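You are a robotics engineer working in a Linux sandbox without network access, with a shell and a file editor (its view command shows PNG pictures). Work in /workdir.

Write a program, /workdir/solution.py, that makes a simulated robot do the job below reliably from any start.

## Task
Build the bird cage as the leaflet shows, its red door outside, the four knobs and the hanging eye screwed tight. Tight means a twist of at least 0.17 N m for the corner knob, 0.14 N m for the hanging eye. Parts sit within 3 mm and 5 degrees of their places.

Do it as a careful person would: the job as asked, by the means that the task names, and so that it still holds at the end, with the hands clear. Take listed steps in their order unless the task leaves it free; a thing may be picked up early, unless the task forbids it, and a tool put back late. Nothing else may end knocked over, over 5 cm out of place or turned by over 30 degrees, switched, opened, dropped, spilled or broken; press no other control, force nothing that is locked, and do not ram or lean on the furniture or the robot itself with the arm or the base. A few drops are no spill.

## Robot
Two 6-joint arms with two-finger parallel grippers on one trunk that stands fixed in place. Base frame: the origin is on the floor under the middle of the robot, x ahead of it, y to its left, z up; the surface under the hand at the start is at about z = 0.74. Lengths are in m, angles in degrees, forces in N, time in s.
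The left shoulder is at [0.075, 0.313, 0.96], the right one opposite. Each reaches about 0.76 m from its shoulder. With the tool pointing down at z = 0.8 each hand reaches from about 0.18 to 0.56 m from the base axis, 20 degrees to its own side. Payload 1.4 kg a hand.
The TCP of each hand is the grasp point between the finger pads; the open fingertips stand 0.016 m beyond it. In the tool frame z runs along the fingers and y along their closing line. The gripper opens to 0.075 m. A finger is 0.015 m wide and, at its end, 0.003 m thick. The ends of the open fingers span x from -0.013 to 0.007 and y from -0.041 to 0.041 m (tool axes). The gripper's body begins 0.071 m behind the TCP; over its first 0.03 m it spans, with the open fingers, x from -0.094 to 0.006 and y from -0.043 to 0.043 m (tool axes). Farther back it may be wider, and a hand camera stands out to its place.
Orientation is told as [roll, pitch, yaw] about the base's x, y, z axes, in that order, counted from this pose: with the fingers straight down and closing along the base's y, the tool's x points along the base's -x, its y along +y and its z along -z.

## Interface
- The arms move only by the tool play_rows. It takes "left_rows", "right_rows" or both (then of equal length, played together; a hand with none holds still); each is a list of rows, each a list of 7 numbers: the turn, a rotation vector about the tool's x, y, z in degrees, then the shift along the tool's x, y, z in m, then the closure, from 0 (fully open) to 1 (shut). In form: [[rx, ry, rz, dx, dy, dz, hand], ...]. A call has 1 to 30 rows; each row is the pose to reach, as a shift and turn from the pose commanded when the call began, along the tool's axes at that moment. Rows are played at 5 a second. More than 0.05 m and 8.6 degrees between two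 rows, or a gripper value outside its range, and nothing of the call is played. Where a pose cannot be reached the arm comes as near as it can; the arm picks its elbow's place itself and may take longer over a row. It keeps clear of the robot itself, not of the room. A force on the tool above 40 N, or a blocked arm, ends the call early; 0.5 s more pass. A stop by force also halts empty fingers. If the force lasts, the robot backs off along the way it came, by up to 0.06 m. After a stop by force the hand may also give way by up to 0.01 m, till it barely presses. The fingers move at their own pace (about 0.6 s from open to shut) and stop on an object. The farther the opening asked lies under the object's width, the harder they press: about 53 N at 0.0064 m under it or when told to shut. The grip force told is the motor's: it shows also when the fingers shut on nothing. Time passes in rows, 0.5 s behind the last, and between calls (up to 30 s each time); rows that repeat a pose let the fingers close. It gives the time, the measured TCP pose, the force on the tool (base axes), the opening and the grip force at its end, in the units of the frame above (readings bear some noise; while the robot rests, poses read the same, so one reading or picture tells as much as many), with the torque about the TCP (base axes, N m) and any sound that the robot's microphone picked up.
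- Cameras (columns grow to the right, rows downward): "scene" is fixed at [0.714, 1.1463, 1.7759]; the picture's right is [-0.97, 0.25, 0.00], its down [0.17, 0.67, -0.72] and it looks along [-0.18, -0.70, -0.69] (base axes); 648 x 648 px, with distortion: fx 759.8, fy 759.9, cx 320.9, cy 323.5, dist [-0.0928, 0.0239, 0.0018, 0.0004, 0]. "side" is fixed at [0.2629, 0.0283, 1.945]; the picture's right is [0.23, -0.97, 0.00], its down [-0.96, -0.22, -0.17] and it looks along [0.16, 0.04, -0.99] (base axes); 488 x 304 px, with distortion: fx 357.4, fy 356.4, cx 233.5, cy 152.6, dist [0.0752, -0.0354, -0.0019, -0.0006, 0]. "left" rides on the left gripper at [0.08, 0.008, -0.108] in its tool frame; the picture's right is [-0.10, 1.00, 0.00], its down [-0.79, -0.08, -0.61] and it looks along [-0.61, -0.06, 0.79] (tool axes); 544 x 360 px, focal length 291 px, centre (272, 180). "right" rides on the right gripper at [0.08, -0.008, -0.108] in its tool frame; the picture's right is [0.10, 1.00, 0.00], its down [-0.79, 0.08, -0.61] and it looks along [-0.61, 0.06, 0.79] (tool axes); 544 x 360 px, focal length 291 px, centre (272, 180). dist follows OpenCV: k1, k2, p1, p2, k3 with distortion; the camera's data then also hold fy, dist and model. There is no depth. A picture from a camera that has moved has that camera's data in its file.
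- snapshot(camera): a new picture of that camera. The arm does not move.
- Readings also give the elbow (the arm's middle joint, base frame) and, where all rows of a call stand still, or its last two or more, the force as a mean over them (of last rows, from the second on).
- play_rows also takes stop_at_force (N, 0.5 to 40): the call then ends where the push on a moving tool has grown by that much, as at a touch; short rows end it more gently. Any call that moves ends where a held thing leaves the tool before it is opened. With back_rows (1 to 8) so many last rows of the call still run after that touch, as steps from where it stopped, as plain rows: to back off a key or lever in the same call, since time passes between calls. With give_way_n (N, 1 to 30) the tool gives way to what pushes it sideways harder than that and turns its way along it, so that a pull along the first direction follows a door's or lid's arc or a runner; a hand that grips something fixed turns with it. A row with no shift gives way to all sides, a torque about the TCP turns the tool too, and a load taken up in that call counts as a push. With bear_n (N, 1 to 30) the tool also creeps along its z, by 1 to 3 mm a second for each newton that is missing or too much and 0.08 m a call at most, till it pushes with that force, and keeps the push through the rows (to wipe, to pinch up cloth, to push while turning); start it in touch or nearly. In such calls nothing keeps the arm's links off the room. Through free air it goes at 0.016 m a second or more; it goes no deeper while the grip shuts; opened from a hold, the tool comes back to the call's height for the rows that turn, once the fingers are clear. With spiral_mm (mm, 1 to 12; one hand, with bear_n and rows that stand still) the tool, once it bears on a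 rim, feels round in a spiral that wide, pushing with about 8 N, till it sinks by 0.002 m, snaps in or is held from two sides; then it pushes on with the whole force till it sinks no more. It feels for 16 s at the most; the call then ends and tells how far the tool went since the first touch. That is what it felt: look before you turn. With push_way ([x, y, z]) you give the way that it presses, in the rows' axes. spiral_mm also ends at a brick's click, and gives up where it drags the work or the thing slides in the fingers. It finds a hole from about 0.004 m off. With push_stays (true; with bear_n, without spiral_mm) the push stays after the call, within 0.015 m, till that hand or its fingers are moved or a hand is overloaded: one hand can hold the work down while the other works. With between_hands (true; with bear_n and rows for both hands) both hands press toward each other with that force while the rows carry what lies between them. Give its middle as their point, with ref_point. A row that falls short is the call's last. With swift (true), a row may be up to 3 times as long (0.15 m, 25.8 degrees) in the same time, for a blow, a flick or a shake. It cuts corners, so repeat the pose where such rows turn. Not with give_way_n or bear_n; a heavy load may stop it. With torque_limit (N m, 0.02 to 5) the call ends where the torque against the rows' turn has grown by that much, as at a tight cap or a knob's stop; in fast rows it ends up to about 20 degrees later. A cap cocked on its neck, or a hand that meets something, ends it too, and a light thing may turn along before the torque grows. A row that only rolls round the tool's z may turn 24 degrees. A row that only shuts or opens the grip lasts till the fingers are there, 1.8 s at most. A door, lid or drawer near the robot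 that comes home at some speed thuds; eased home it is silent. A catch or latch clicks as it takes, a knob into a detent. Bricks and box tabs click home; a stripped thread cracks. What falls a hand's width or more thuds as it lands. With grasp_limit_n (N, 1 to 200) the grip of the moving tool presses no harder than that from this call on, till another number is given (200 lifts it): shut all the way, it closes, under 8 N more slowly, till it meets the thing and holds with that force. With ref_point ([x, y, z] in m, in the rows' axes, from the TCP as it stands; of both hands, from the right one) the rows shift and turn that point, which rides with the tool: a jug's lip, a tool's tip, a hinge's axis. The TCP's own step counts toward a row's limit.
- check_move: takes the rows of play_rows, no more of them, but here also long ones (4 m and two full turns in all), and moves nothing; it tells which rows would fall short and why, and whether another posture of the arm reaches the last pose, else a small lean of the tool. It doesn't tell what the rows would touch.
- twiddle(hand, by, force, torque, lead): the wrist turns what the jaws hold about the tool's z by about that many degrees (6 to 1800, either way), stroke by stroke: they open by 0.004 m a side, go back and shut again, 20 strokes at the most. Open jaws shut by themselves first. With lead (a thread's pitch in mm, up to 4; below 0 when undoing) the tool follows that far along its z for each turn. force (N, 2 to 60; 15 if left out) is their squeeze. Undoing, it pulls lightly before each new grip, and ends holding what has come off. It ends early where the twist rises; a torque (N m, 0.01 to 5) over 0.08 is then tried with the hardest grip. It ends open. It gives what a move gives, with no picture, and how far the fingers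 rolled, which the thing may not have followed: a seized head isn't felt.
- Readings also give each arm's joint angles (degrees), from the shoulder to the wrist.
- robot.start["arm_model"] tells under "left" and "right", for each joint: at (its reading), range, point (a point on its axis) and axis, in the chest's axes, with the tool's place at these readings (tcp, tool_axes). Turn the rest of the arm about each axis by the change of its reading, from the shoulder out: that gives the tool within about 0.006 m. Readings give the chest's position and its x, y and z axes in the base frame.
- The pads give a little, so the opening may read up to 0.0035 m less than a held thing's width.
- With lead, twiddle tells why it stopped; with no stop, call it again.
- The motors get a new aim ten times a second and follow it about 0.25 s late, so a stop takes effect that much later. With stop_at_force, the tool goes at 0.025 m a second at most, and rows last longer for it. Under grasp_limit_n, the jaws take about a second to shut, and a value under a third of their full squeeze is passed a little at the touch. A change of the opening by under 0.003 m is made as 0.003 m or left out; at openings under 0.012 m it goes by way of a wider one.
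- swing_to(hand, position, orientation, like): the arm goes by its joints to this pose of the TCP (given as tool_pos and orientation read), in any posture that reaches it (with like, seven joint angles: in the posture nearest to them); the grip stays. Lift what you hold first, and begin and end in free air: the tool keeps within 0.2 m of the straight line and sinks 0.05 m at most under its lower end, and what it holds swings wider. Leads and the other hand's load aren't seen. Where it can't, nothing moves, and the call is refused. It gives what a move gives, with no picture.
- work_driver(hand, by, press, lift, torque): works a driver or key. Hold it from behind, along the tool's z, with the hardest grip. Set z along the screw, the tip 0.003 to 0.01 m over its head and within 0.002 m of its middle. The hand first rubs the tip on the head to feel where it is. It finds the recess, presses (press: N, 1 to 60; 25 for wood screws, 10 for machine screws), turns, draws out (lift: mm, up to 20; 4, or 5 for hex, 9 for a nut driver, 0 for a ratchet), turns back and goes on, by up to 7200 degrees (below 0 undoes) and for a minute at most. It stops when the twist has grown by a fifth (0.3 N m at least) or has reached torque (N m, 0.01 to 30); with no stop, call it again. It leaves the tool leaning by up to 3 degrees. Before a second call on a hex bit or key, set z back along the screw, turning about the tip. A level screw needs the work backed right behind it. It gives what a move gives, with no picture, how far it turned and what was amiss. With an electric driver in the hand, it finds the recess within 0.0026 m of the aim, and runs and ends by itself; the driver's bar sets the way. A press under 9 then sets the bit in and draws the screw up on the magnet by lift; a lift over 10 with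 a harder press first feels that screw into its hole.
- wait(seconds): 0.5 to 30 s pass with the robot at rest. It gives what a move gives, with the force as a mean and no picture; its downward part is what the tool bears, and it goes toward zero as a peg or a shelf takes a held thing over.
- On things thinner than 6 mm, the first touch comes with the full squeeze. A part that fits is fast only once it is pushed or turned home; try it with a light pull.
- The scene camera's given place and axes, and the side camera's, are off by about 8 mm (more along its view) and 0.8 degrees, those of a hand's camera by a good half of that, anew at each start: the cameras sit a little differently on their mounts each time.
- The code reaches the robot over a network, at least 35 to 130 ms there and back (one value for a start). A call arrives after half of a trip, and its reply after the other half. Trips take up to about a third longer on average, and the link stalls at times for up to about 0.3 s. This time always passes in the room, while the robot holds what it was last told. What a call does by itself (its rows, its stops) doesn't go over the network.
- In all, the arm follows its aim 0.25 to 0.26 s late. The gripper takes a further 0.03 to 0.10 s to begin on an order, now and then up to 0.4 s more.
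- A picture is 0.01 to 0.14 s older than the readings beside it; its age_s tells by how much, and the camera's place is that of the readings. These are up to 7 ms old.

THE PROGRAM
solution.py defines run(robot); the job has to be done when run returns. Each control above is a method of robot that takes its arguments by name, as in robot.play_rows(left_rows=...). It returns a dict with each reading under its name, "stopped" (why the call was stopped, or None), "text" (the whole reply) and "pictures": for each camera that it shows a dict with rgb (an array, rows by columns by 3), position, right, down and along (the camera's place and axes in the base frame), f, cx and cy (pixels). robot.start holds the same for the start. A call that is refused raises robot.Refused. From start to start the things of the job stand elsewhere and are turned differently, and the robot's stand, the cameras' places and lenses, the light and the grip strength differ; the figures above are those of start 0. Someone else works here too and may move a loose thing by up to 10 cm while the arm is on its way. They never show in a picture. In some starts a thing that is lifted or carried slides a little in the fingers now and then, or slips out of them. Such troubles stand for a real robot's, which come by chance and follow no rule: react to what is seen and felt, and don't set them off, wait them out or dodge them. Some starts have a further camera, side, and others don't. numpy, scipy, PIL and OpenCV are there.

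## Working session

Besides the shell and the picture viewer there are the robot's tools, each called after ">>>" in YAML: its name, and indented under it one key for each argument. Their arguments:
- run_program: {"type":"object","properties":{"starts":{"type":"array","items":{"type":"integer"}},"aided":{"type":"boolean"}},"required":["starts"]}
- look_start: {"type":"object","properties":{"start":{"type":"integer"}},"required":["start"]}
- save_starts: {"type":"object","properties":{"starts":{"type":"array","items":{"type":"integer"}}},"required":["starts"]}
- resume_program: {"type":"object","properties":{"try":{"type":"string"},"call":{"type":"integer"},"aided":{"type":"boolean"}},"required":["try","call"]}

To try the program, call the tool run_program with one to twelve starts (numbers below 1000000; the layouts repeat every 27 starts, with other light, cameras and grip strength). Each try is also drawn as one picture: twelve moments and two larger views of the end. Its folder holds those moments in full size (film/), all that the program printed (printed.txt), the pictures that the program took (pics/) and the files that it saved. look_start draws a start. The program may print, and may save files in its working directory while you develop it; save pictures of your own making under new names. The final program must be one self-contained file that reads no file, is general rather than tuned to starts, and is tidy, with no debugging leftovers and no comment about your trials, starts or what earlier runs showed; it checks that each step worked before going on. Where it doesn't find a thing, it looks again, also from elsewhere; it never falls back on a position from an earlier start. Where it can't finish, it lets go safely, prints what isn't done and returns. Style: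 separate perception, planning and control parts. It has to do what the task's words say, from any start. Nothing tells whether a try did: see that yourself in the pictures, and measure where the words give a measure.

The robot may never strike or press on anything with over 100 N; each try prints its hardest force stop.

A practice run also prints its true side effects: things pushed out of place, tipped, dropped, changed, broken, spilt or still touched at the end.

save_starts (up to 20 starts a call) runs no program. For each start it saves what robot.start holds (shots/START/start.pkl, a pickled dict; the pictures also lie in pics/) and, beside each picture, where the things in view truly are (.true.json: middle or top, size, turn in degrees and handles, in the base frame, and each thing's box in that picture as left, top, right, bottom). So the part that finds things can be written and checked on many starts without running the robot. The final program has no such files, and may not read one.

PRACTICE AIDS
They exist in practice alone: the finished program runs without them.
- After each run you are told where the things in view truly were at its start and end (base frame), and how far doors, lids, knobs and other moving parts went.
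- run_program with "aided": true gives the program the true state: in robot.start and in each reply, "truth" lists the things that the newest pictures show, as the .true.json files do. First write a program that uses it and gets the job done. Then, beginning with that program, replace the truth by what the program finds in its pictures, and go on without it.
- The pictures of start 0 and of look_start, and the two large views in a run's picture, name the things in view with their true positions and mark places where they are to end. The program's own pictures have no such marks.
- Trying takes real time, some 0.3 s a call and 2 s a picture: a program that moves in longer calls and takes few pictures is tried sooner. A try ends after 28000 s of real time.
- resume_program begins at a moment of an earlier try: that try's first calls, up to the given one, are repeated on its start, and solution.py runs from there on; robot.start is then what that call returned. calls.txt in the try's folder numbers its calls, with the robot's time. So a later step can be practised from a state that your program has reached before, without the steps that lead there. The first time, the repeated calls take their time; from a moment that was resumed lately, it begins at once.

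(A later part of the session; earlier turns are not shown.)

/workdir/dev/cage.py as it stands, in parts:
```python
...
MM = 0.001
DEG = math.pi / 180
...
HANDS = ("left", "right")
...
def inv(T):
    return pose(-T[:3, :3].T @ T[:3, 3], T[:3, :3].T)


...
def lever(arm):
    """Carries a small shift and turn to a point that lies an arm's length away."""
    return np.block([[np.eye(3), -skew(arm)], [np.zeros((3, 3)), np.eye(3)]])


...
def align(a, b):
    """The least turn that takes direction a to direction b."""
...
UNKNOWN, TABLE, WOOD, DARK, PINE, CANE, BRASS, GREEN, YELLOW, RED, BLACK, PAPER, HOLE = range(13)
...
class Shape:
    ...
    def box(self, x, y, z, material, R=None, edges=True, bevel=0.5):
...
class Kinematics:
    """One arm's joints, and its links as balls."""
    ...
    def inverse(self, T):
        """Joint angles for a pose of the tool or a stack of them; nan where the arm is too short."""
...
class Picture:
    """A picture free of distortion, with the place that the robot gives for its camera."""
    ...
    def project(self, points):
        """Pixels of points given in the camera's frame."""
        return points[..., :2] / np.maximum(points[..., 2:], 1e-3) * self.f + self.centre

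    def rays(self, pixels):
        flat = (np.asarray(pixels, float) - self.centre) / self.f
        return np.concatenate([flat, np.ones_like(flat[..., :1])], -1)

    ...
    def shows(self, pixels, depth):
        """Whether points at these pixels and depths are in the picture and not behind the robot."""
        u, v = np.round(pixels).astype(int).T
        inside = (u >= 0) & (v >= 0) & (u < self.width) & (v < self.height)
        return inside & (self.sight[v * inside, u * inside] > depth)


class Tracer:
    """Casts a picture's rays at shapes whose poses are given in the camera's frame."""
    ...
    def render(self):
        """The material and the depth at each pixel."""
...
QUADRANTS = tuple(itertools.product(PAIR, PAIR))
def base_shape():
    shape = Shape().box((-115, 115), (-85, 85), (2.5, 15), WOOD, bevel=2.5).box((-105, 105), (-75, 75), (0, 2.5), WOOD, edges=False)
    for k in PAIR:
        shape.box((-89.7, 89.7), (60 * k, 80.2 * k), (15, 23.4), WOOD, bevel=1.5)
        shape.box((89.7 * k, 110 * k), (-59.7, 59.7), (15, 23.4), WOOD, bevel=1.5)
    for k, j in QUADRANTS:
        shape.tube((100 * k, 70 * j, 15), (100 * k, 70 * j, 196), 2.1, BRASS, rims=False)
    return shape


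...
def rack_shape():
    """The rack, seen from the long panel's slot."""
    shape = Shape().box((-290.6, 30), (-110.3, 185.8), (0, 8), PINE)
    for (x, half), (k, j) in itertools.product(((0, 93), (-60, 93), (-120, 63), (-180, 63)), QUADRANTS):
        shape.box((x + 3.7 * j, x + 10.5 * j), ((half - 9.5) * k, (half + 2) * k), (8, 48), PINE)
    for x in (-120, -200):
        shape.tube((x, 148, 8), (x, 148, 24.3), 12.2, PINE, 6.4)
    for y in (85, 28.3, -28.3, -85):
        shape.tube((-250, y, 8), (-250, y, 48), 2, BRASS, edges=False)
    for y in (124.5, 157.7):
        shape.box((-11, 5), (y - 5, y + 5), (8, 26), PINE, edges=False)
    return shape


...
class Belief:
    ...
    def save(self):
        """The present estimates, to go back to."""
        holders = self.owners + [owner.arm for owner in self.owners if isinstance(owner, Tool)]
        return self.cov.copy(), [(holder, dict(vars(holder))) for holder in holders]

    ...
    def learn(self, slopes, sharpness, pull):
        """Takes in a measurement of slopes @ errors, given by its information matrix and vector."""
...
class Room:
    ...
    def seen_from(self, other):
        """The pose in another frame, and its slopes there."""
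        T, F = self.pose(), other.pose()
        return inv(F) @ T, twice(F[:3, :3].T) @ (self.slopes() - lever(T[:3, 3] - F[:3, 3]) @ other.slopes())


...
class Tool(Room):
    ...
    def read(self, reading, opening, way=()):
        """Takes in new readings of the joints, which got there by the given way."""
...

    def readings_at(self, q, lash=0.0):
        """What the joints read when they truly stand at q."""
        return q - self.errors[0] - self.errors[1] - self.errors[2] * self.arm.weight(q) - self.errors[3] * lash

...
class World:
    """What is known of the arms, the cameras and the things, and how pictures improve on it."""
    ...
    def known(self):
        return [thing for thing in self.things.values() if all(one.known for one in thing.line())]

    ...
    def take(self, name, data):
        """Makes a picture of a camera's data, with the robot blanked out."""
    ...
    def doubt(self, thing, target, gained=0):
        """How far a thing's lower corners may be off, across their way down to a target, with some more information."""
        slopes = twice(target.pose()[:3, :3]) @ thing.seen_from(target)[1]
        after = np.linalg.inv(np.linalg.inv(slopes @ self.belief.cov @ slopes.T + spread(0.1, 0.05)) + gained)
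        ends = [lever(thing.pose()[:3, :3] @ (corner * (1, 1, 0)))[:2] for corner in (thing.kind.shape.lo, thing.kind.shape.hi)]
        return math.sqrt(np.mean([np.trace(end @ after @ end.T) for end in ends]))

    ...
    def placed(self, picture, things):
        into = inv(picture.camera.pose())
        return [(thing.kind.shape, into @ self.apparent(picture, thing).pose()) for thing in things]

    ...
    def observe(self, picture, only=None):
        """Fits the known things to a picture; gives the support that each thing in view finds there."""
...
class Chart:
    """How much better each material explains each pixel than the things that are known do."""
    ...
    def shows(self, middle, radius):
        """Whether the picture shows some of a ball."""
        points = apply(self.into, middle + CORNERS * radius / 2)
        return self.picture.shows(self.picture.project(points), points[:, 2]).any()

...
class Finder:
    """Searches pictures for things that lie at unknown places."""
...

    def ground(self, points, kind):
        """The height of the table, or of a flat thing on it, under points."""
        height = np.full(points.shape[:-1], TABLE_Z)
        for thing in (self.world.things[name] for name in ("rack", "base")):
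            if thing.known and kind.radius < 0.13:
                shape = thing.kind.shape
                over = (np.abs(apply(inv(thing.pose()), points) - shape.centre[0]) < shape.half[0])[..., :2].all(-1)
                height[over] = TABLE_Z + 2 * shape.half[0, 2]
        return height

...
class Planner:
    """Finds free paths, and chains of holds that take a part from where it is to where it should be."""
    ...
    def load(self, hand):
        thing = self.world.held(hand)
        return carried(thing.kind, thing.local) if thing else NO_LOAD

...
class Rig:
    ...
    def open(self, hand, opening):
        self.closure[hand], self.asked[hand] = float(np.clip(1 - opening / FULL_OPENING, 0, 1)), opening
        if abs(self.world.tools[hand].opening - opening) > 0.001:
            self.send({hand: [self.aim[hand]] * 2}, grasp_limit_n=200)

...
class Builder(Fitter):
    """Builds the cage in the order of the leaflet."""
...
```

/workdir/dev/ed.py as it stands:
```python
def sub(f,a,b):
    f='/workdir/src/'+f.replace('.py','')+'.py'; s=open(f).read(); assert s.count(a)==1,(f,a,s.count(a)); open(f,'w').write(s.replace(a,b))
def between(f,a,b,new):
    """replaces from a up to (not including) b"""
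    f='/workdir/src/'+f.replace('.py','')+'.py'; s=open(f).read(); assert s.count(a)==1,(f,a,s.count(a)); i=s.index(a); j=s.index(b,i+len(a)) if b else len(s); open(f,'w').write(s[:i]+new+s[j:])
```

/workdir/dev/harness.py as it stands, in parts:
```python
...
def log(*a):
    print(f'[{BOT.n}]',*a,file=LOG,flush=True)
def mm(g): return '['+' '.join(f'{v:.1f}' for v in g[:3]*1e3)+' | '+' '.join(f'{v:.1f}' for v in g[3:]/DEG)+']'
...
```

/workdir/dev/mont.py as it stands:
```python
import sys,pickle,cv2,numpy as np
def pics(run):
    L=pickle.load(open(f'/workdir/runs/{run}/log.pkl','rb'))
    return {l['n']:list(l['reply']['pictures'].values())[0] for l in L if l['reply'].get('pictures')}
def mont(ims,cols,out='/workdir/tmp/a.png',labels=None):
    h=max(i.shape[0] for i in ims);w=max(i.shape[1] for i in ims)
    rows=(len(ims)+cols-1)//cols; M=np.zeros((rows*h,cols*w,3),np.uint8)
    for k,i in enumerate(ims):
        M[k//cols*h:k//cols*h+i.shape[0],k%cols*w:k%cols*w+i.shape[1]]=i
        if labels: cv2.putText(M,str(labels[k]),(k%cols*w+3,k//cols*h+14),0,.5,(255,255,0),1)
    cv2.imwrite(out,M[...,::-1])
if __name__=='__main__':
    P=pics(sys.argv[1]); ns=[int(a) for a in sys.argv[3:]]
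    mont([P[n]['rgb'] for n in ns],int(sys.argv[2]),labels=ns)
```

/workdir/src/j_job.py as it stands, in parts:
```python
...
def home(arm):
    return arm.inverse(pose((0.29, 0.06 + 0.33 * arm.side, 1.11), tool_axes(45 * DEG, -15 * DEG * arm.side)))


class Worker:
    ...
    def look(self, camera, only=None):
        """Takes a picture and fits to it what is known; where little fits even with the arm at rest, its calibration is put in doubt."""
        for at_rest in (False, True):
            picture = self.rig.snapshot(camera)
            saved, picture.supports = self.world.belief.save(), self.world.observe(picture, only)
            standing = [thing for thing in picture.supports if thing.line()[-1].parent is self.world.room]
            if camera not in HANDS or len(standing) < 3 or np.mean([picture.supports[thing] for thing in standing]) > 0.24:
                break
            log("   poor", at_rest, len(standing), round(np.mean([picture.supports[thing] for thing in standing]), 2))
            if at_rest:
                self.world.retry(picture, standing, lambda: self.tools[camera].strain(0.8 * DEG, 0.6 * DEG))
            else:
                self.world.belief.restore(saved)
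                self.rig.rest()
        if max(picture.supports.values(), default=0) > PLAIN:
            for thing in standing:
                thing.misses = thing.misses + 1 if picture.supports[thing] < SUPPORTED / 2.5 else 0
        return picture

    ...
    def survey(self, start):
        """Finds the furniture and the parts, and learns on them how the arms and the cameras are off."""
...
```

View /workdir/tmp/a.png

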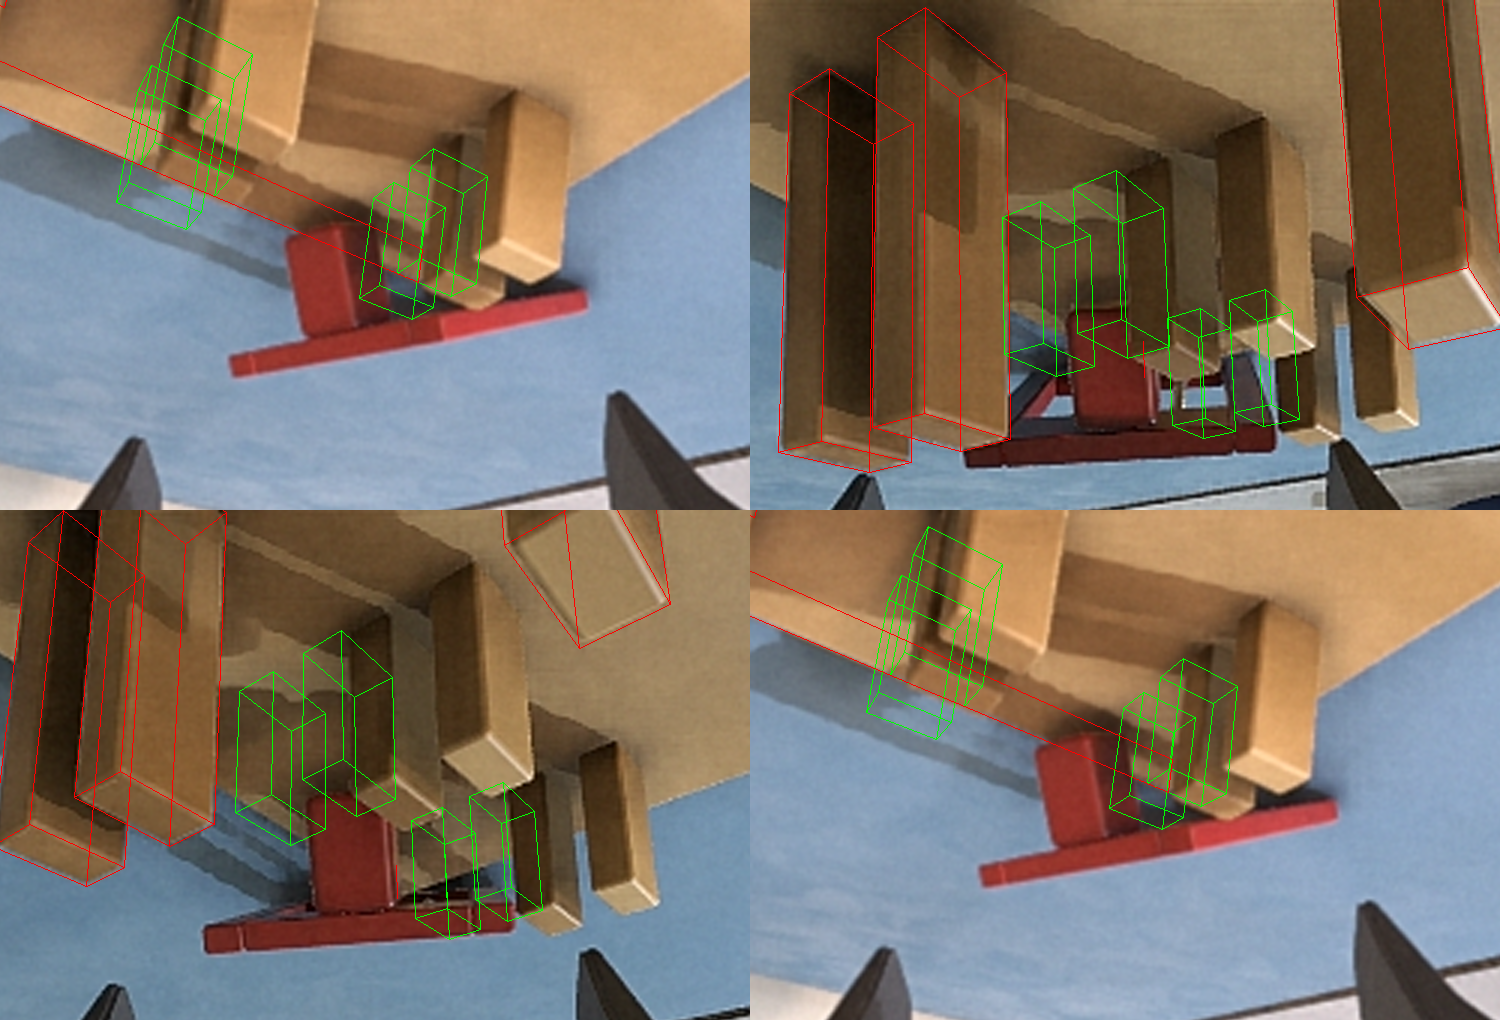

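```bash
cd /workdir/dev; cat > t3.py <<'E'
from env import *
def bp(i,u,v,z):
    T,rgb,f,c=pickle.load(open(f'/tmp/peg{i}.pkl','rb')); C=inv(T); r=C[:3,:3]@(*((np.array([u/3+150,v/3])-.5-c)/f),1)
    return ((C[:3,3]+r*(z*MM-C[2,3])/r[2])*1e3).round(1)
print('1 bottom',bp(1,515,90,8),bp(1,569,119,8))
for z in (28,30,32,34): print('1 top',z,[bp(1,*p,z)[:2] for p in ((506,236),(560,257),(530,284),(484,262),(300,140),(200,97),(280,164),(190,125),(492,308),(253,186),(237,203))])
print('3 bottom',[bp(3,u,v-510,8)[:2] for u,v in ((475,562),(432,590),(613,741),(581,760),(387,615))])
for z in (28,30,32,34): print('3 top',z,[bp(3,u,v-510,z)[:2] for u,v in ((492,734),(533,778),(490,795),(444,762),(637,876),(659,902),(627,912),(602,889),(555,934),(582,923))])
E
python t3.py
```

```text
1 bottom [-28.7 162.6   8. ] [-29.2 173.    8. ]
1 top 28 [array([-24.2, 167.1]), array([-25.3, 177.1]), array([-15.7, 179.5]), array([-16. , 169.5]), array([-23.5, 132.3]), array([-22.6, 118.7]), array([-17. , 132.6]), array([-16.5, 119.6]), array([ -4.5, 180.6]), array([ -9.4, 131.8]), array([ -3.6, 131.8])]
1 top 30 [array([-26.9, 165.1]), array([-28. , 174.8]), array([-18.6, 177.1]), array([-18.9, 167.4]), array([-26.3, 131.3]), array([-25.4, 118. ]), array([-19.8, 131.5]), array([-19.4, 118.9]), array([ -7.8, 178.2]), array([-12.5, 130.8]), array([ -6.8, 130.7])]
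1 top 32 [array([-29.6, 163. ]), array([-30.6, 172.4]), array([-21.6, 174.8]), array([-21.8, 165.3]), array([-29. , 130.2]), array([-28.1, 117.3]), array([-22.7, 130.4]), array([-22.3, 118.2]), array([-11. , 175.8]), array([-15.6, 129.7]), array([-10.1, 129.7])]
1 top 34 [array([-32.3, 161. ]), array([-33.3, 170.1]), array([-24.5, 172.4]), array([-24.7, 163.2]), array([-31.7, 129.1]), array([-30.8, 116.6]), array([-25.6, 129.3]), array([-25.2, 117.4]), array([-14.2, 173.3]), array([-18.7, 128.7]), array([-13.4, 128.6])]
3 bottom [array([-29.3, 118.3]), array([-22.8, 118.7]), array([-28.9, 162.4]), array([-22.8, 163.9]), array([-15.9, 118.5])]
3 top 28 [array([-27. , 124.2]), array([-26.7, 135.7]), array([-20.3, 135.6]), array([-19.4, 125.4]), array([-27.5, 171. ]), array([-27. , 182.6]), array([-21.1, 182.9]), array([-21.2, 171.7]), array([ -7. , 183.5]), array([-13. , 182.2])]
3 top 30 [array([-28.2, 121.8]), array([-27.9, 132.9]), array([-21.7, 132.8]), array([-20.8, 122.9]), array([-28.7, 167.1]), array([-28.2, 178.4]), array([-22.5, 178.7]), array([-22.6, 167.8]), array([ -8.9, 179.3]), array([-14.7, 178. ])]
3 top 32 [array([-29.5, 119.3]), array([-29.2, 130.1]), array([-23.2, 130. ]), array([-22.3, 120.4]), array([-29.9, 163.3]), array([-29.4, 174.3]), array([-24. , 174.5]), array([-24., 164.]), array([-10.7, 175.1]), array([-16.3, 173.8])]
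3 top 34 [array([-30.7, 116.9]), array([-30.4, 127.3]), array([-24.6, 127.2]), array([-23.8, 117.9]), array([-31.1, 159.4]), array([-30.7, 170.1]), array([-25.4, 170.3]), array([-25.4, 160.1]), array([-12.5, 170.8]), array([-18. , 169.6])]
```

```bash
cd /workdir/dev; ./L 038_start47 200 | awk -F'[][]' '$2>=681 && $2<=735' | grep -v poor | cut -c1-150; ./L 038_start48 200 | awk -F'[][]' '$2>=1130' | grep -v 'poor\|TRUTH?$\|retry' | cut -c1-130
```

```text
[681]    score roof 39.5 [ 566. -283.  772.] 0
[681] found roof [ 565.51 -282.83  771.5 ] [ 562.49 -237.68  771.53] 0
[681] route roof 0.9 r[0,0,47]p30>seat
[688] at [-0.4 0.2 -0.1 | 0.2 -0.0 0.1] 0.5
[690]     right 0.54 ERR [-1.8  2.6  0.7] tilt e1.6 t2 yaw e-32.7 t-33 true [220.5 253.6  61. ]
[690] hold [-0.1 0.0 0.1 | 0.3 -0.0 0.0]
[693]     right 0.56 ERR [0.8 0.1 1.3] tilt e1.1 t1 yaw e-0.0 t-1 true [  2.2  -0.3 252. ]
[693] hold [0.3 -0.0 0.1 | -0.2 0.0 -0.1]
[693] CHECKPOINT over 1576s 1159r 270c 455M 269m
[694] hover [2.3 -0.6 24.6 | -0.6 -1.0 0.0]
[694] views 122 [0.47 0.49 0.5  0.5  0.51]
[697]     left 0.44 ERR [-0.5  0.3  0.7] tilt e1.1 t1 yaw e0.0 t0 true [  1.6  -1.6 230. ]
[698]     right 0.52 ERR [-0.5  0.4  0.6] tilt e1.1 t1 yaw e-0.0 t0 true [  1.6  -1.6 230. ]
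[698]   doubt 0.41
[698]   seen [1.6 -1.4 24.1 | -0.4 -1.0 -0.0]
[699] down [0.5 -0.1 13.9 | 0.1 0.1 -0.0]
[700]     left 0.45 ERR [-0.8  0.3  0.3] tilt e0.3 t0 yaw e-0.0 t-1 true [  1.3  -0.6 220. ]
[701]     right 0.5 ERR [-0.9  0.4  0.4] tilt e0.3 t0 yaw e-0.1 t-1 true [  1.3  -0.6 220. ]
[701]   seen [0.3 -0.2 13.9 | 0.1 0.2 -0.1]
[702] bottom [-0.2 -1.2 3.3 | 0.2 0.2 0.1] [3.5, 1.3, 3.3]
[703]     left 0.44 ERR [-0.4  0.8  0.8] tilt e0.1 t0 yaw e0.0 t0 true [  0.7  -1.9 209. ]
[704]     right 0.51 ERR [-0.4  0.8  1.1] tilt e0.1 t0 yaw e-0.0 t0 true [  0.7  -1.9 209. ]
[704]   seen [0.2 -1.0 3.6 | 0.1 0.1 -0.0]
[708]   judge [array([0.78, 0.45]), array([0.87, 0.46])]
[708]   left [0.2 -1.0 3.6 | 0.0 -0.0 -0.1] ERR [-0.5  0.8  1.1] tilt e0.0 t0 yaw e-0.1 t0 true [  0.7  -1.9 209. ]
[708] TROUBLE the roof is not down in its seat
[708] route roof 0.2 r[0,0,47]p45>seat
[716] at [-5.4 -1.1 -1.2 | 0.6 -0.7 -0.2] 0.5
[718]     right 0.52 ERR [-0.8  0.5  1.4] tilt e1.9 t2 yaw e-0.2 t0 true [  4.5  -3.8 237. ]
[718] hold [1.3 0.1 1.1 | -0.4 0.1 0.3]
[720]     right 0.51 ERR [-0.7  0.8  0.9] tilt e1.9 t2 yaw e0.1 t0 true [  4.5  -3.8 247. ]
[720] hold [0.1 -0.0 0.0 | 0.0 -0.0 0.0]
[720] CHECKPOINT over 1623s 1194r 273c 455M 269m
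[721] hover [4.6 -2.7 24.4 | -0.7 -1.0 -0.1]
[721] views 137 [0.47 0.52 0.52 0.53 0.53]
[724]     left 0.45 ERR [-1.1  0.7  0.5] tilt e1.1 t1 yaw e-0.1 t0 true [  4.1  -2.8 230. ]
[725]     right 0.55 ERR [-1.1  0.9  0.5] tilt e1.1 t1 yaw e-0.0 t0 true [  4.1  -2.8 230. ]
[725]   doubt 0.44
[725]   seen [3.5 -2.2 24.0 | -0.5 -0.9 -0.0]
[726] down [-0.2 -0.4 14.1 | 0.0 -0.2 -0.3]
[727]     left 0.55 ERR [-0.5 -0.3  0.2] tilt e0.9 t0 yaw e-0.4 t-1 true [  0.3  -0.9 220. ]
[728]     right 0.54 ERR [-0.7 -0.1  0.6] tilt e0.7 t0 yaw e-0.4 t-1 true [  0.3  -0.9 220. ]
[728]   seen [-0.1 -0.8 14.1 | 0.5 -0.5 -0.4]
[729] bottom [-0.8 0.0 0.8 | 0.2 0.0 0.0] [1.3, 1.8, 3.0]
[730]     left 0.54 ERR [-0.6  0.4  0.2] tilt e0.7 t0 yaw e0.1 t0 true [  0.3  -0.9 207. ]
[731]     right 0.5 ERR [-0.6  0.6  0.2] tilt e0.5 t0 yaw e0.0 t0 true [  0.3  -0.9 207. ]
[731]   seen [-0.1 -0.1 0.7 | 0.3 -0.4 0.0]
[735]   judge [array([1.02, 0.51])]
[735]   left [0.5 -0.3 -0.1 | 0.2 -0.4 0.0] ERR [-0.1  0.5 -0.6] tilt e0.4 t0 yaw e0.0 t0 true [  0.3  -0.9 207. ]
[735] CHECKPOINT roof 1648s 1219r 276c 455M 269m
[735] route knob 3 2.3 l[0,0,9]p45>seat
[1130]   screwed 2 [0.5 -0.1 1.7 | 0.5 2.2 -134.9]
[1130] CHECKPOINT knob 1 3073s 2464r 212c 416M 230m
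[1130] route eye 12.1 r[0,0,5]p45>air l[0,0,28]p45>seat
[1137] at [-0.0 -1.6 -1.1 | 0.1 0.1 0.1] -2.5
[1139] hold [1.5 -0.2 0.9 | 0.0 -0.6 -0.4]
[1142] hold [-0.1 0.0 1.0 | 1.1 -1.0 0.4]
[1149] at [-1.6 -1.0 0.5 | 0.4 0.1 0.1] -0.2
[1155] hold [0.0 -0.0 0.8 | -0.8 -1.1 -0.5]
[1155] CHECKPOINT over 3130s 2496r 218c 416M 175m
[1156] hover [-0.0 -2.9 16.6 | -0.9 0.3 -0.0]
[1156] views 96 [0.49 0.49 0.5  0.5  0.51]
[1160]   doubt 0.41
[1160]   seen [-0.1 -3.3 15.6 | -1.1 0.2 0.3]
[1161] down [-0.1 -0.6 4.7 | 0.0 -0.0 0.0]
[1163]   seen [0.4 -0.1 4.7 | 0.8 -0.7 0.6]
[1164] bottom [0.3 -0.5 4.9 | 0.4 -0.4 0.2] [-3.0, 3.6, -2.5]
[1166]   seen [0.3 -0.1 4.8 | 1.3 -0.9 0.3]
[1170]   judge [array([0.74, 0.49])]
[1170] strokes right 45 -169.99999999999997 90.0
[1179]  stroke 0 31.8 64 0.15 0 [0.2 0.8 -0.3 | 0.2 -0.3 -0.0] [-2.9, -5.7, 0.6]
[1181]       [-0.2 -0.5 4.8 | -0.1 0.1 -170.6]
[1182]  stroke 1 4.0 89 0.08 0 [-0.0 0.8 -0.9 | 0.2 0.0 -0.0] [-4.1, -5.7, 0.3]
[1184]       [-0.4 -0.7 4.0 | -0.1 -0.2 99.7]
[1185]  stroke 2 31.5 89 0.14 0 [-0.7 0.5 -0.5 | 0.3 0.1 -0.0] [-0.7, -3.0, -0.2]
[1187]       [-0.5 -0.8 3.9 | 0.0 -0.2 -169.9]
[1188]  stroke 3 4.0 90 0.07 0 [0.2 0.9 -1.5 | 0.3 0.0 -0.0] [-2.6, -4.5, -0.1]
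[1190]       [-0.7 -0.9 3.5 | -0.1 -0.2 99.7]
[1191]  stroke 4 31.8 90 0.05 0 [0.1 0.2 -0.5 | 0.2 0.0 -0.0] [-1.0, -3.3, -0.1]
[1193]       [-0.7 -1.0 3.4 | -0.1 -0.2 -169.8]
[1194]  stroke 5 4.3 90 0.1 0 [1.0 0.1 -0.3 | 0.3 -0.2 -0.0] [-2.7, -5.5, 0.1]
[1196]       [-0.9 -1.1 3.0 | -0.1 -0.1 101.3]
[1197]  stroke 6 31.8 91 0.09 0 [0.5 -0.2 0.4 | 0.0 -0.1 -0.0] [-3.5, -7.2, -0.7]
[1199]       [-1.0 -1.1 2.7 | -0.1 -0.4 -169.5]
[1200]  stroke 7 4.3 90 0.08 0 [0.4 -0.2 -0.7 | 0.2 -0.2 -0.0] [-1.9, -4.2, 0.6]
[1202]       [-1.2 -1.2 2.7 | 0.1 -0.0 100.4]
[1203]  stroke 8 31.5 90 0.06 0 [0.1 -0.4 -0.1 | 0.2 -0.3 -0.0] [-3.6, -6.2, 0.5]
[1205]       [-1.2 -1.3 2.5 | -0.1 -0.4 -169.3]
[1206]  stroke 9 4.3 91 0.06 0 [0.8 0.2 -0.2 | 0.2 -0.2 -0.0] [-2.2, -3.9, -0.4]
[1208]       [-1.4 -1.3 2.0 | -0.1 0.2 100.8]
[1209]  stroke 10 31.8 91 0.06 0 [0.4 -0.3 0.3 | 0.1 -0.2 -0.0] [1.7, 0.8, 2.5]
[1211]       [-1.5 -1.3 2.1 | -0.1 -0.5 -168.4]
[1212]  stroke 11 4.3 92 0.06 0 [1.1 0.1 -0.7 | 0.2 -0.1 -0.0] [-1.4, -4.5, -0.3]
[1214]       [-1.7 -1.4 1.6 | -0.3 0.0 100.9]
[1215]  stroke 12 31.8 91 0.04 0 [0.4 -0.1 0.4 | 0.2 -0.4 -0.0] [-2.2, -4.8, 0.0]
[1217]       [-1.8 -1.4 1.8 | -0.0 -0.5 -168.3]
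[1218]  stroke 13 4.3 92 0.1 0 [0.9 0.0 -0.1 | 0.3 -0.2 -0.0] [-2.0, -5.2, 0.1]
[1220]       [-1.9 -1.4 1.2 | 0.0 0.2 100.9]
[1221]  stroke 14 31.8 91 0.03 0 [0.5 -0.5 0.4 | 0.1 -0.4 -0.0] [-4.9, -7.4, 0.9]
[1223]       [-2.0 -1.3 1.3 | 0.1 -0.4 -168.7]
[1224]  stroke 15 4.3 91 0.06 0 [0.8 -0.1 -0.0 | 0.2 -0.3 -0.0] [-2.1, -5.1, -0.6]
[1226]       [-2.1 -1.3 0.7 | 0.0 0.4 100.5]
[1227] STOPPED stopped in row 17 (right hand): the held thing left the tool; the commanded pose is now the measured one
[1227]  stroke 16 4.0 91 0.06 0 [3.1 -1.0 1.9 | 0.1 -0.7 0.0] [0.9, 0.3, 0.0]
[1230] strokes right 45 -170.32459194939574 90.0
[1236] STOPPED stopped in row 17 (right hand): the held thing left the tool; the commanded pose is now the measured one
[1236]  stroke 0 4.0 41 0.11 0 [3.2 2.1 0.7 | 0.6 -0.9 -0.0] [1.8, 0.7, 0.1]
[1239] strokes left 45 -300.464340477054 50.0
[1246]  stroke 0 31.8 46 0.02 0 [-0.1 -0.2 -0.9 | 0.1 0.0 -0.0] [-3.6, 0.9, -0.3]
[1249] strokes left 45 108.98946344520479 90.0
[1256] STOPPED stopped in row 13 (left hand): the torque grew by the amount asked; the commanded pose is now the measured one
[1256]  stroke 0 4.0 25 0.03 1 [0.8 -1.2 -3.2 | -0.7 0.2 0.0] [-0.2, -0.8, -0.8]
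[1257]    extra 0.64
[1260] strokes left 45 73.89178164243842 59.99999999999999
[1266] STOPPED stopped in row 5 (left hand): the torque grew by the amount asked; the commanded pose is now the measured one
[1266]  stroke 0 4.3 3 0.17 2 [0.5 -0.4 -0.7 | -0.3 0.1 0.0] [-0.8, -1.0, 0.1]
[1271]   screwed 2 [-0.5 -0.4 1.4 | 0.3 0.5 74.3]
[1271] CHECKPOINT eye 3465s 2779r 225c 416M 175m
[1272] END
```

```bash
cd /workdir/dev; head -64 ../runs/039_start58/log.txt | cut -c1-170; for r in 039 038 036; do for d in ../runs/${r}*; do echo -n "$(basename $d | cut -c10-):$(awk '/CHECKPOINT survey/{exit} /poor True/{n++} END{print n+0}' $d/log.txt)/$(grep -c 'poor True' $d/log.txt) "; done; done
```

```text
[6]    score rack 9.3 [448. 363. 764.] 0
    see 6 scene rack:0.57 short2:0.30 doorway:0.23 long:0.24 short1:0.31 post4:0.37 post3:0.25 perch1:0.48 perch2:0.56 post1:0.50 post2:0.31 table:0.73
    see 6 side short2:0.28 long:0.44 short1:0.26 doorway:0.18 table:0.53 rack:0.65 post2:0.29 post1:0.33 post3:0.34 perch2:0.40
[6]    score base 15.7 [568.  90. 838.] 0
[6]    score roof 13.8 [ 554. -183.  772.] 0
[6]    score tray 12.8 [ 310. -171.  753.] 0
[6]    score leaflet 19.2 [793.  16. 873.] 0
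    see 6 scene base:0.54 tray:0.42 roof:0.57 leaflet:0.62
    see 6 side base:0.37 leaflet:0.71 roof:0.46 tray:0.36
    see 9 left base:0.52 rack:0.41 short2:0.33 short1:0.34 doorway:0.24 leaflet:0.46 roof:0.52 post1:0.54 post2:0.65 table:0.85
    see 13 left rack:0.43 perch1:0.39 perch2:0.40 table:0.73 short1:0.29 short2:0.21 long:0.12 doorway:0.24 post3:0.29 post2:0.32 post4:0.33
    see 17 left doorway:0.32 long:0.52 short2:0.30 rack:0.55 perch1:0.55 table:0.70 post4:0.40 leaflet:0.54 base:0.54 short1:0.47 post3:0.48 perch2:0.32 post1:0.36
    see 19 left table:0.91 tray:0.37 rack:0.50
    see 22 left table:0.93 rack:0.67 doorway:0.24 long:0.32 perch1:0.36 short2:0.28 perch2:0.49
    see 24 left base:0.50 doorway:0.28 short2:0.27 long:0.51 leaflet:0.66 post2:0.40 post3:0.28 table:0.70 rack:0.55 post4:0.16 post1:0.46 short1:0.45
    see 26 left base:0.44 rack:0.48 leaflet:0.73 roof:0.50 short2:0.35 doorway:0.25 post1:0.20 long:0.45 short1:0.43
    see 30 right table:0.71 leaflet:0.10 roof:0.18
    see 33 right tray:0.27 roof:0.08 leaflet:0.12 table:0.45
[33]    poor False 4 0.23
    see 35 right tray:0.42 roof:0.10 leaflet:0.12 table:0.45
    see 37 right tray:0.28 leaflet:0.10 base:0.08 roof:0.17 table:0.81
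    see 40 right roof:0.19 table:0.11
    see 42 right leaflet:0.36 roof:0.13 table:0.06 base:0.00
[42]    poor False 4 0.14
    see 44 right leaflet:0.38 roof:0.12 table:0.07 base:0.00
[44]    poor True 4 0.14
    see 44 right leaflet:0.60 roof:0.13 table:0.65
[44]    retry 4 leaflet 0.57 1.39
    see 46 right tray:0.15 table:0.23 roof:0.24 base:0.21 rack:0.01
[46]    poor False 5 0.17
    see 48 right tray:0.16 base:0.14 roof:0.24 table:0.18 rack:0.02
[48]    poor True 5 0.15
    see 48 right tray:0.23 base:0.41 roof:0.22 table:0.40 rack:0.03
[48]    retry 5 tray 0.74 1.29
    see 50 right table:0.58
    see 51 scene 
    see 51 side 
[51]    score cup 1 25.1 [ 536. -403.  755.] 0
[51]    score door 22.8 [704. 356. 744.] 69
[51]    score cup 2 13.7 [ 307. -310.  755.] 0
[51]    score knob 1 14.6 [380. -41. 752.] 90
[51]    score knob 2 12.6 [253. 285. 752.] 90
[51]    score knob 3 11.9 [297.  -7. 752.] 90
[51]    score knob 4 8.5 [546. -43. 752.] 90
    see 52 scene base:0.53 rack:0.57 leaflet:0.64 table:0.74 short2:0.30 long:0.24 doorway:0.22 roof:0.58 tray:0.42 short1:0.30 post4:0.33 post3:0.25 perch2:0.54 perch1:0
    see 53 side base:0.38 leaflet:0.72 roof:0.46 short1:0.26 short2:0.27 long:0.45 doorway:0.19 tray:0.47 door:0.41 table:0.61 rack:0.65 post3:0.35 post2:0.30 post1:0.33 
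    see 56 left base:0.48 roof:0.52 post1:0.34 rack:0.24 short1:0.36 short2:0.36 table:0.83 post2:0.31 knob2:0.48 post3:0.31 post4:0.14 knob4:0.51 knob3:0.61
    see 58 left rack:0.71 table:0.87 perch1:0.40 perch2:0.41 post4:0.40 long:0.27 doorway:0.16 short2:0.22
    see 61 left base:0.54 leaflet:0.53 rack:0.44 doorway:0.20 short2:0.28 long:0.36 roof:0.57 short1:0.30 door:0.35
    see 63 left roof:0.53 base:0.54 rack:0.66 table:0.89 post1:0.25 tray:0.43 knob4:0.55 knob1:0.51 knob3:0.41 leaflet:0.36
    see 65 left long:0.40 rack:0.65 perch1:0.45 doorway:0.27 perch2:0.46 table:0.72 post3:0.31 post4:0.46 short2:0.23 door:0.72 short1:0.15
    see 67 left table:0.92 perch1:0.44 rack:0.74 post4:0.41 perch2:0.35 knob2:0.53
    see 69 left base:0.49 leaflet:0.78 doorway:0.30 long:0.35 short2:0.38 rack:0.51 short1:0.28 perch2:0.41 post2:0.43 post3:0.39 post4:0.22 perch1:0.02 roof:0.60 table:0
    see 74 right cup2:0.21 cup1:0.02 table:0.29 roof:0.44 leaflet:0.21
[74]    poor False 5 0.23
    see 76 right cup2:0.16 cup1:0.02 table:0.58 roof:0.42 leaflet:0.27
    see 79 right tray:0.36 cup2:0.03 roof:0.05 table:0.77 knob4:0.01
    see 81 right tray:0.21 roof:0.15 leaflet:0.09 table:0.28 knob1:0.08 knob3:0.07 cup2:0.07
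[81]    poor False 7 0.14
    see 83 right tray:0.22 roof:0.15 leaflet:0.09 table:0.29 knob1:0.10 knob3:0.04 cup2:0.08
[83]    poor True 7 0.14
    see 83 right roof:0.32 tray:0.36 leaflet:0.16 table:0.64 cup2:0.50 knob3:0.40 knob1:0.41
[83]    retry 7 tray 0.97 2.8
    see 86 right roof:0.16 leaflet:0.37 table:0.55 cup1:0.14 tray:0.20 base:0.04
50:0/0 51:1/1 52:0/0 53:0/0 58:9/9 59:0/0 60:0/0 61:0/0 62:0/0 63:0/0 45:0/1 46:0/2 47:0/3 48:1/2 49:0/0 27:0/0 28:0/0 29:0/0 30:0/0 
```

```bash
cd /workdir/dev; python - <<'E'
from ed import *
sub('e_kit',"""    for y in (124.5, 157.7):
        shape.box((-11, 5), (y - 5, y + 5), (8, 26), PINE, edges=False)
""","""    for k, j in QUADRANTS:
        shape.box((2.9 * j - 20, 9.7 * j - 20), (146.2 + 16.5 * k, 146.2 + 28 * k), (8, 32), PINE)
""")
sub('g_find',"""    def ground(self, points, kind):""",'''    def align(self, picture):
        """Learns roughly, from the colours in a hand's picture, how its camera stands to the things."""
        world, gain = self.world, np.clip(Chart(picture, inv(picture.place), []).gain, -1, 1.5)
        materials, depths = Tracer(picture, world.placed(picture, world.known())).render()
        v, u = np.nonzero((materials != UNKNOWN) & (picture.sight > 50))
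        odds = np.where(materials[v, u] == TABLE, 0.2, 1.0)
        if (odds == 1).sum() < 1500:
            return
        v, u = np.stack([v, u])[:, self.rng.choice(len(u), 900, p=odds / odds.sum())]
        materials, points = materials[v, u], picture.rays(np.column_stack([u, v])) * depths[v, u, None]
        T, slopes = world.things["table"].seen_from(picture.camera)
        expected, moves = slopes @ world.belief.cov @ slopes.T, np.zeros((1, 6))
        for size in (1.3, 0.6, 0.35, 0.2, 0.1):
            jitter = size * self.rng.multivariate_normal(np.zeros(6), expected, 500)
            moves = np.vstack([moves, moves[self.rng.integers(len(moves), size=500)] + jitter])
            pixels = picture.project(points + moves[:, None, :3] + np.cross(moves[:, None, 3:], points - T[:3, 3]))
            shown = picture.shows(pixels.reshape(-1, 2), 50).reshape(len(moves), -1)
            u, v = np.rint(pixels).astype(int).transpose(2, 0, 1) * shown
            scores = np.where(shown, gain[materials, v, u], 0.6).mean(1, dtype=float)
            moves = moves[np.argsort((moves @ np.linalg.inv(expected) * moves).sum(1) - 200 * scores)[:12]]
        points = points[materials != TABLE]
        rates = np.vstack([lever(point - T[:3, 3])[:2] * picture.f / point[2] for point in points])
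        sharpness = rates.T @ rates / len(points) / 4 ** 2
        log("   align", mm(moves[0]), scores.max().round(2))
        world.belief.learn(slopes, sharpness, sharpness @ moves.mean(0))

    def ground(self, points, kind):''')
E
cat > resurvey.py <<'E'
"""replays the pictures of recorded surveys: resurvey.py mode seed run..."""
from env import *
import env
cage.checkpoint=lambda *a:0; cage.mm=mm; cage.show=show; cage.tru=lambda *a:''
OUT=[]; cage.log=lambda *a:OUT.append(a)
class Done(Exception): pass
class Stub: pass
def pics(d):
    calls=[(int(l[1:].split()[0]),l.split("'")[3]) for l in open(d+'/trace.txt') if l[0]=='#' and ' snapshot ' in l]
    end=next(int(l[1:].split(']')[0]) for l in open(d+'/log.txt') if 'score cup' in l or 'score door' in l)
    fs=sorted((f for f in glob.glob(d+'/pics/*.png') if not f.split('/')[-1].startswith('000')),key=lambda f:int(f.split('/')[-1].split('_')[0]))
    return [(n,c,f) for (n,c),f in zip(calls,fs) if n<=end]
def data(f): j=json.load(open(f[:-4]+'.json')); j['rgb']=cv2.imread(f)[...,::-1].copy(); return j
def reading(h,j): k=Kinematics(h); return k.inverse(Picture(j).given@inv(k.mount))
class Re(Builder):
    def __init__(s,d,seed):
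        s.world=World(); s.world.rng=np.random.default_rng(seed); s.planner,s.finder=Planner(s.world),Finder(s.world); s.things,s.tools=s.world.things,s.world.tools
        s.list=pics(d); s.fixed=[c for n,c,f in s.list[:2] if c not in HANDS]; s.rig=s; s.cur={c:f for n,c,f in s.list[:2]}; s.res={h:[] for h in HANDS}
        s.start={'pictures':{h:data(f'{d}/pics/000_{h}.png') for h in HANDS}}
        for h in HANDS: s.tools[h].read(reading(h,s.start['pictures'][h]),.075)
    def anchor(s,h): pass
    def rest(s): pass
    def snapshot(s,c): return s.world.take(c,data(s.cur[c]))
    def go_home(s,h): t=s.tools[h]; t.read(t.readings_at(home(t.arm)),.075)
    def peer(s,h,*a):
        while True:
            e=next((x for x in s.list if x[1]==h),None)
            if not e: return None
            s.list.remove(e); q=reading(h,data(e[2]))
            if np.abs(q-s.tools[h].reading).max()>.02: break
        s.tools[h].read(q,.075,[q]); s.cur[h]=e[2]; p=s.look(h); s.res[h].append(np.mean([v for t,v in p.supports.items() if t.name!='leaflet'] or [0])); return p
    def tour(s,*a): Builder.tour(s,*a); raise Done
if __name__=='__main__':
    if sys.argv[1]=='0': Finder.align=lambda s,p:0
    for run in sys.argv[3:]:
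      for d in sorted(glob.glob(f'/workdir/runs/{run}*')):
        t0=time.time(); OUT.clear(); w=Re(d,int(sys.argv[2]))
        try: w.survey(w.start)
        except Done: pass
        print(d[-11:],f'{time.time()-t0:.0f}s',*[h[0]+' '+' '.join(f'{v*100:.0f}' for v in r) for h,r in w.res.items()],'poor',sum(a[0]=='   poor' and a[1] for a in OUT),(w.tools['right'].errors[0]/DEG).round(1),flush=True)
        if len(sys.argv)==4 and d.endswith(run[-2:]): [print(*a) for a in OUT]
E
python - <<'E'
from ed import *
sub('j_job',"""            picture = self.rig.snapshot(camera)
            saved, picture.supports = self.world.belief.save(), self.world.observe(picture, only)
""","""            picture, saved = self.rig.snapshot(camera), self.world.belief.save()
            if camera in HANDS and self.tools[camera].doubt() > 1.0 * DEG:
                self.finder.align(picture)
            picture.supports = self.world.observe(picture, only)
""")
sub('f_world',"""    def readings_at(self, q, lash=0.0):""",'''    def doubt(self):
        """By what angle the tool may be off."""
        return math.sqrt(np.trace(self.slopes()[3:] @ self.belief.cov @ self.slopes()[3:].T))

    def readings_at(self, q, lash=0.0):''')
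E
python -c "import env"; (python resurvey.py 0 1 039 038 > ../tmp/f1.txt 2>&1 &); timeout 500 python resurvey.py 1 1 039 038; sleep 5; cat ../tmp/f1.txt
```

```text
039_start50 10s l 42 46 35 37 39 37 35 r 61 48 55 57 51 59 58 poor 0 [-0.   0.4  0.   2.2 -0.3 -0.5]
039_start51 8s l 51 39 30 46 45 32 45 r 58 45 42 41 96 59 41 poor 0 [-0.   0.5 -0.  -0.7 -0.6 -4.3]
039_start52 10s l 31 40 43 48 44 56 38 r 51 49 35 64 53 82 51 poor 0 [-0.3 -0.2 -0.1 -1.2 -0.9 -1.8]
039_start53 9s l 32 46 39 35 50 44 43 r 77 58 60 49 70 57 52 poor 0 [-0.4  0.2  0.9  0.4 -1.8  1.4]
039_start58 10s l 47 35 46 60 47 41 39 r 43 39 38 26 28 35 63 poor 1 [ 0.3  0.1 -0.1 -2.   0.6  0.7]
039_start59 8s l 36 55 43 58 40 34 43 r 50 75 50 49 54 42 67 poor 0 [-0.2  0.5 -0.7  1.2 -1.2  0.9]
039_start60 9s l 31 40 51 40 41 54 33 r 50 62 51 54 61 56 51 poor 0 [ 0.4  0.3  0.2 -0.2  0.7 -0.8]
039_start61 9s l 42 48 52 57 48 48 44 r 57 56 62 59 55 44 59 poor 0 [-0.3  0.5  0.  -3.8 -0.6  1.9]
039_start62 10s l 49 50 39 50 46 43 50 r 63 55 50 78 46 50 50 poor 0 [ 0.5  0.4 -0.3  0.6  1.6  0.6]
039_start63 8s l 36 42 38 45 47 47 31 r 68 61 43 78 48 41 52 poor 0 [-0.4  0.9  0.2  3.3 -0.7  4.8]
038_start45 9s l 40 38 41 53 38 46 51 r 43 56 50 52 54 48 49 poor 0 [ 0.3 -0.1 -0.4  2.9 -0.1  0.8]
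038_start46 9s l 37 31 35 36 44 32 42 r 53 67 57 41 48 64 54 poor 0 [-0.4  1.1 -1.   1.6 -1.  -0. ]
038_start47 9s l 32 42 39 57 42 37 64 r 51 58 54 46 68 49 46 poor 0 [-0.2  0.7 -0.4  0.2 -0.4  0.7]
038_start48 9s l 50 46 49 43 42 52 45 r 41 52 57 45 49 41 48 poor 0 [ 0.4  0.5 -0.2 -0.5  0.7  2.6]
038_start49 8s l 42 40 51 38 62 36 32 r 55 68 55 48 40 56 44 poor 0 [-0.2  0.9  0.1  1.  -0.7 -0.7]
039_start50 9s l 42 45 35 37 39 37 35 r 61 48 55 57 51 59 56 poor 0 [-0.   0.5  0.   2.2 -0.3 -0.5]
039_start51 7s l 51 39 31 46 45 32 46 r 58 45 44 41 96 60 36 poor 0 [ 0.   0.2 -0.1 -0.7 -0.4 -4.2]
039_start52 9s l 32 40 43 48 44 56 38 r 51 49 36 64 53 81 51 poor 0 [-0.3 -0.1 -0.1 -1.2 -0.8 -1.8]
039_start53 8s l 32 46 39 36 50 43 43 r 77 58 60 49 70 57 52 poor 0 [-0.4  0.3  0.8  0.4 -1.8  1.4]
039_start58 10s l 49 34 46 60 47 42 39 r 45 43 40 40 31 37 64 poor 2 [ 0.5 -0.3 -0.5 -1.6  0.3  1. ]
039_start59 8s l 36 55 43 58 40 34 43 r 50 75 50 49 54 42 67 poor 0 [-0.2  0.5 -0.7  1.2 -1.2  0.9]
039_start60 8s l 34 39 47 40 41 54 33 r 51 62 51 54 61 56 51 poor 0 [ 0.5  0.3  0.2 -0.1  0.7 -0.8]
039_start61 8s l 42 49 52 57 48 47 44 r 57 56 62 58 56 44 59 poor 0 [-0.3  0.5  0.1 -3.8 -0.6  1.9]
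039_start62 9s l 48 49 39 50 47 43 50 r 63 55 50 78 46 50 50 poor 0 [ 0.5  0.4 -0.3  0.6  1.6  0.6]
039_start63 7s l 36 43 38 45 47 47 31 r 62 56 42 32 47 42 52 poor 0 [-0.3  1.  -0.   3.6 -0.8  4.8]
038_start45 8s l 39 41 41 53 39 46 51 r 43 56 50 52 55 48 52 poor 0 [ 0.3 -0.2 -0.3  2.9 -0.1  0.8]
038_start46 8s l 37 31 36 32 44 32 42 r 52 66 57 41 48 64 54 poor 0 [-0.4  1.1 -0.9  1.6 -1.  -0. ]
038_start47 8s l 31 42 39 57 42 37 64 r 43 58 54 47 68 49 45 poor 0 [-0.2  0.6 -0.3  0.1 -0.4  0.7]
038_start48 9s l 51 46 49 43 42 52 45 r 41 27 42 60 49 42 28 poor 1 [ 0.4  0.1 -0.2 -0.5  1.2  2.5]
038_start49 7s l 43 40 50 38 62 36 32 r 55 68 55 48 39 57 45 poor 0 [-0.2  1.  -0.2  1.  -0.7 -0.6]
```

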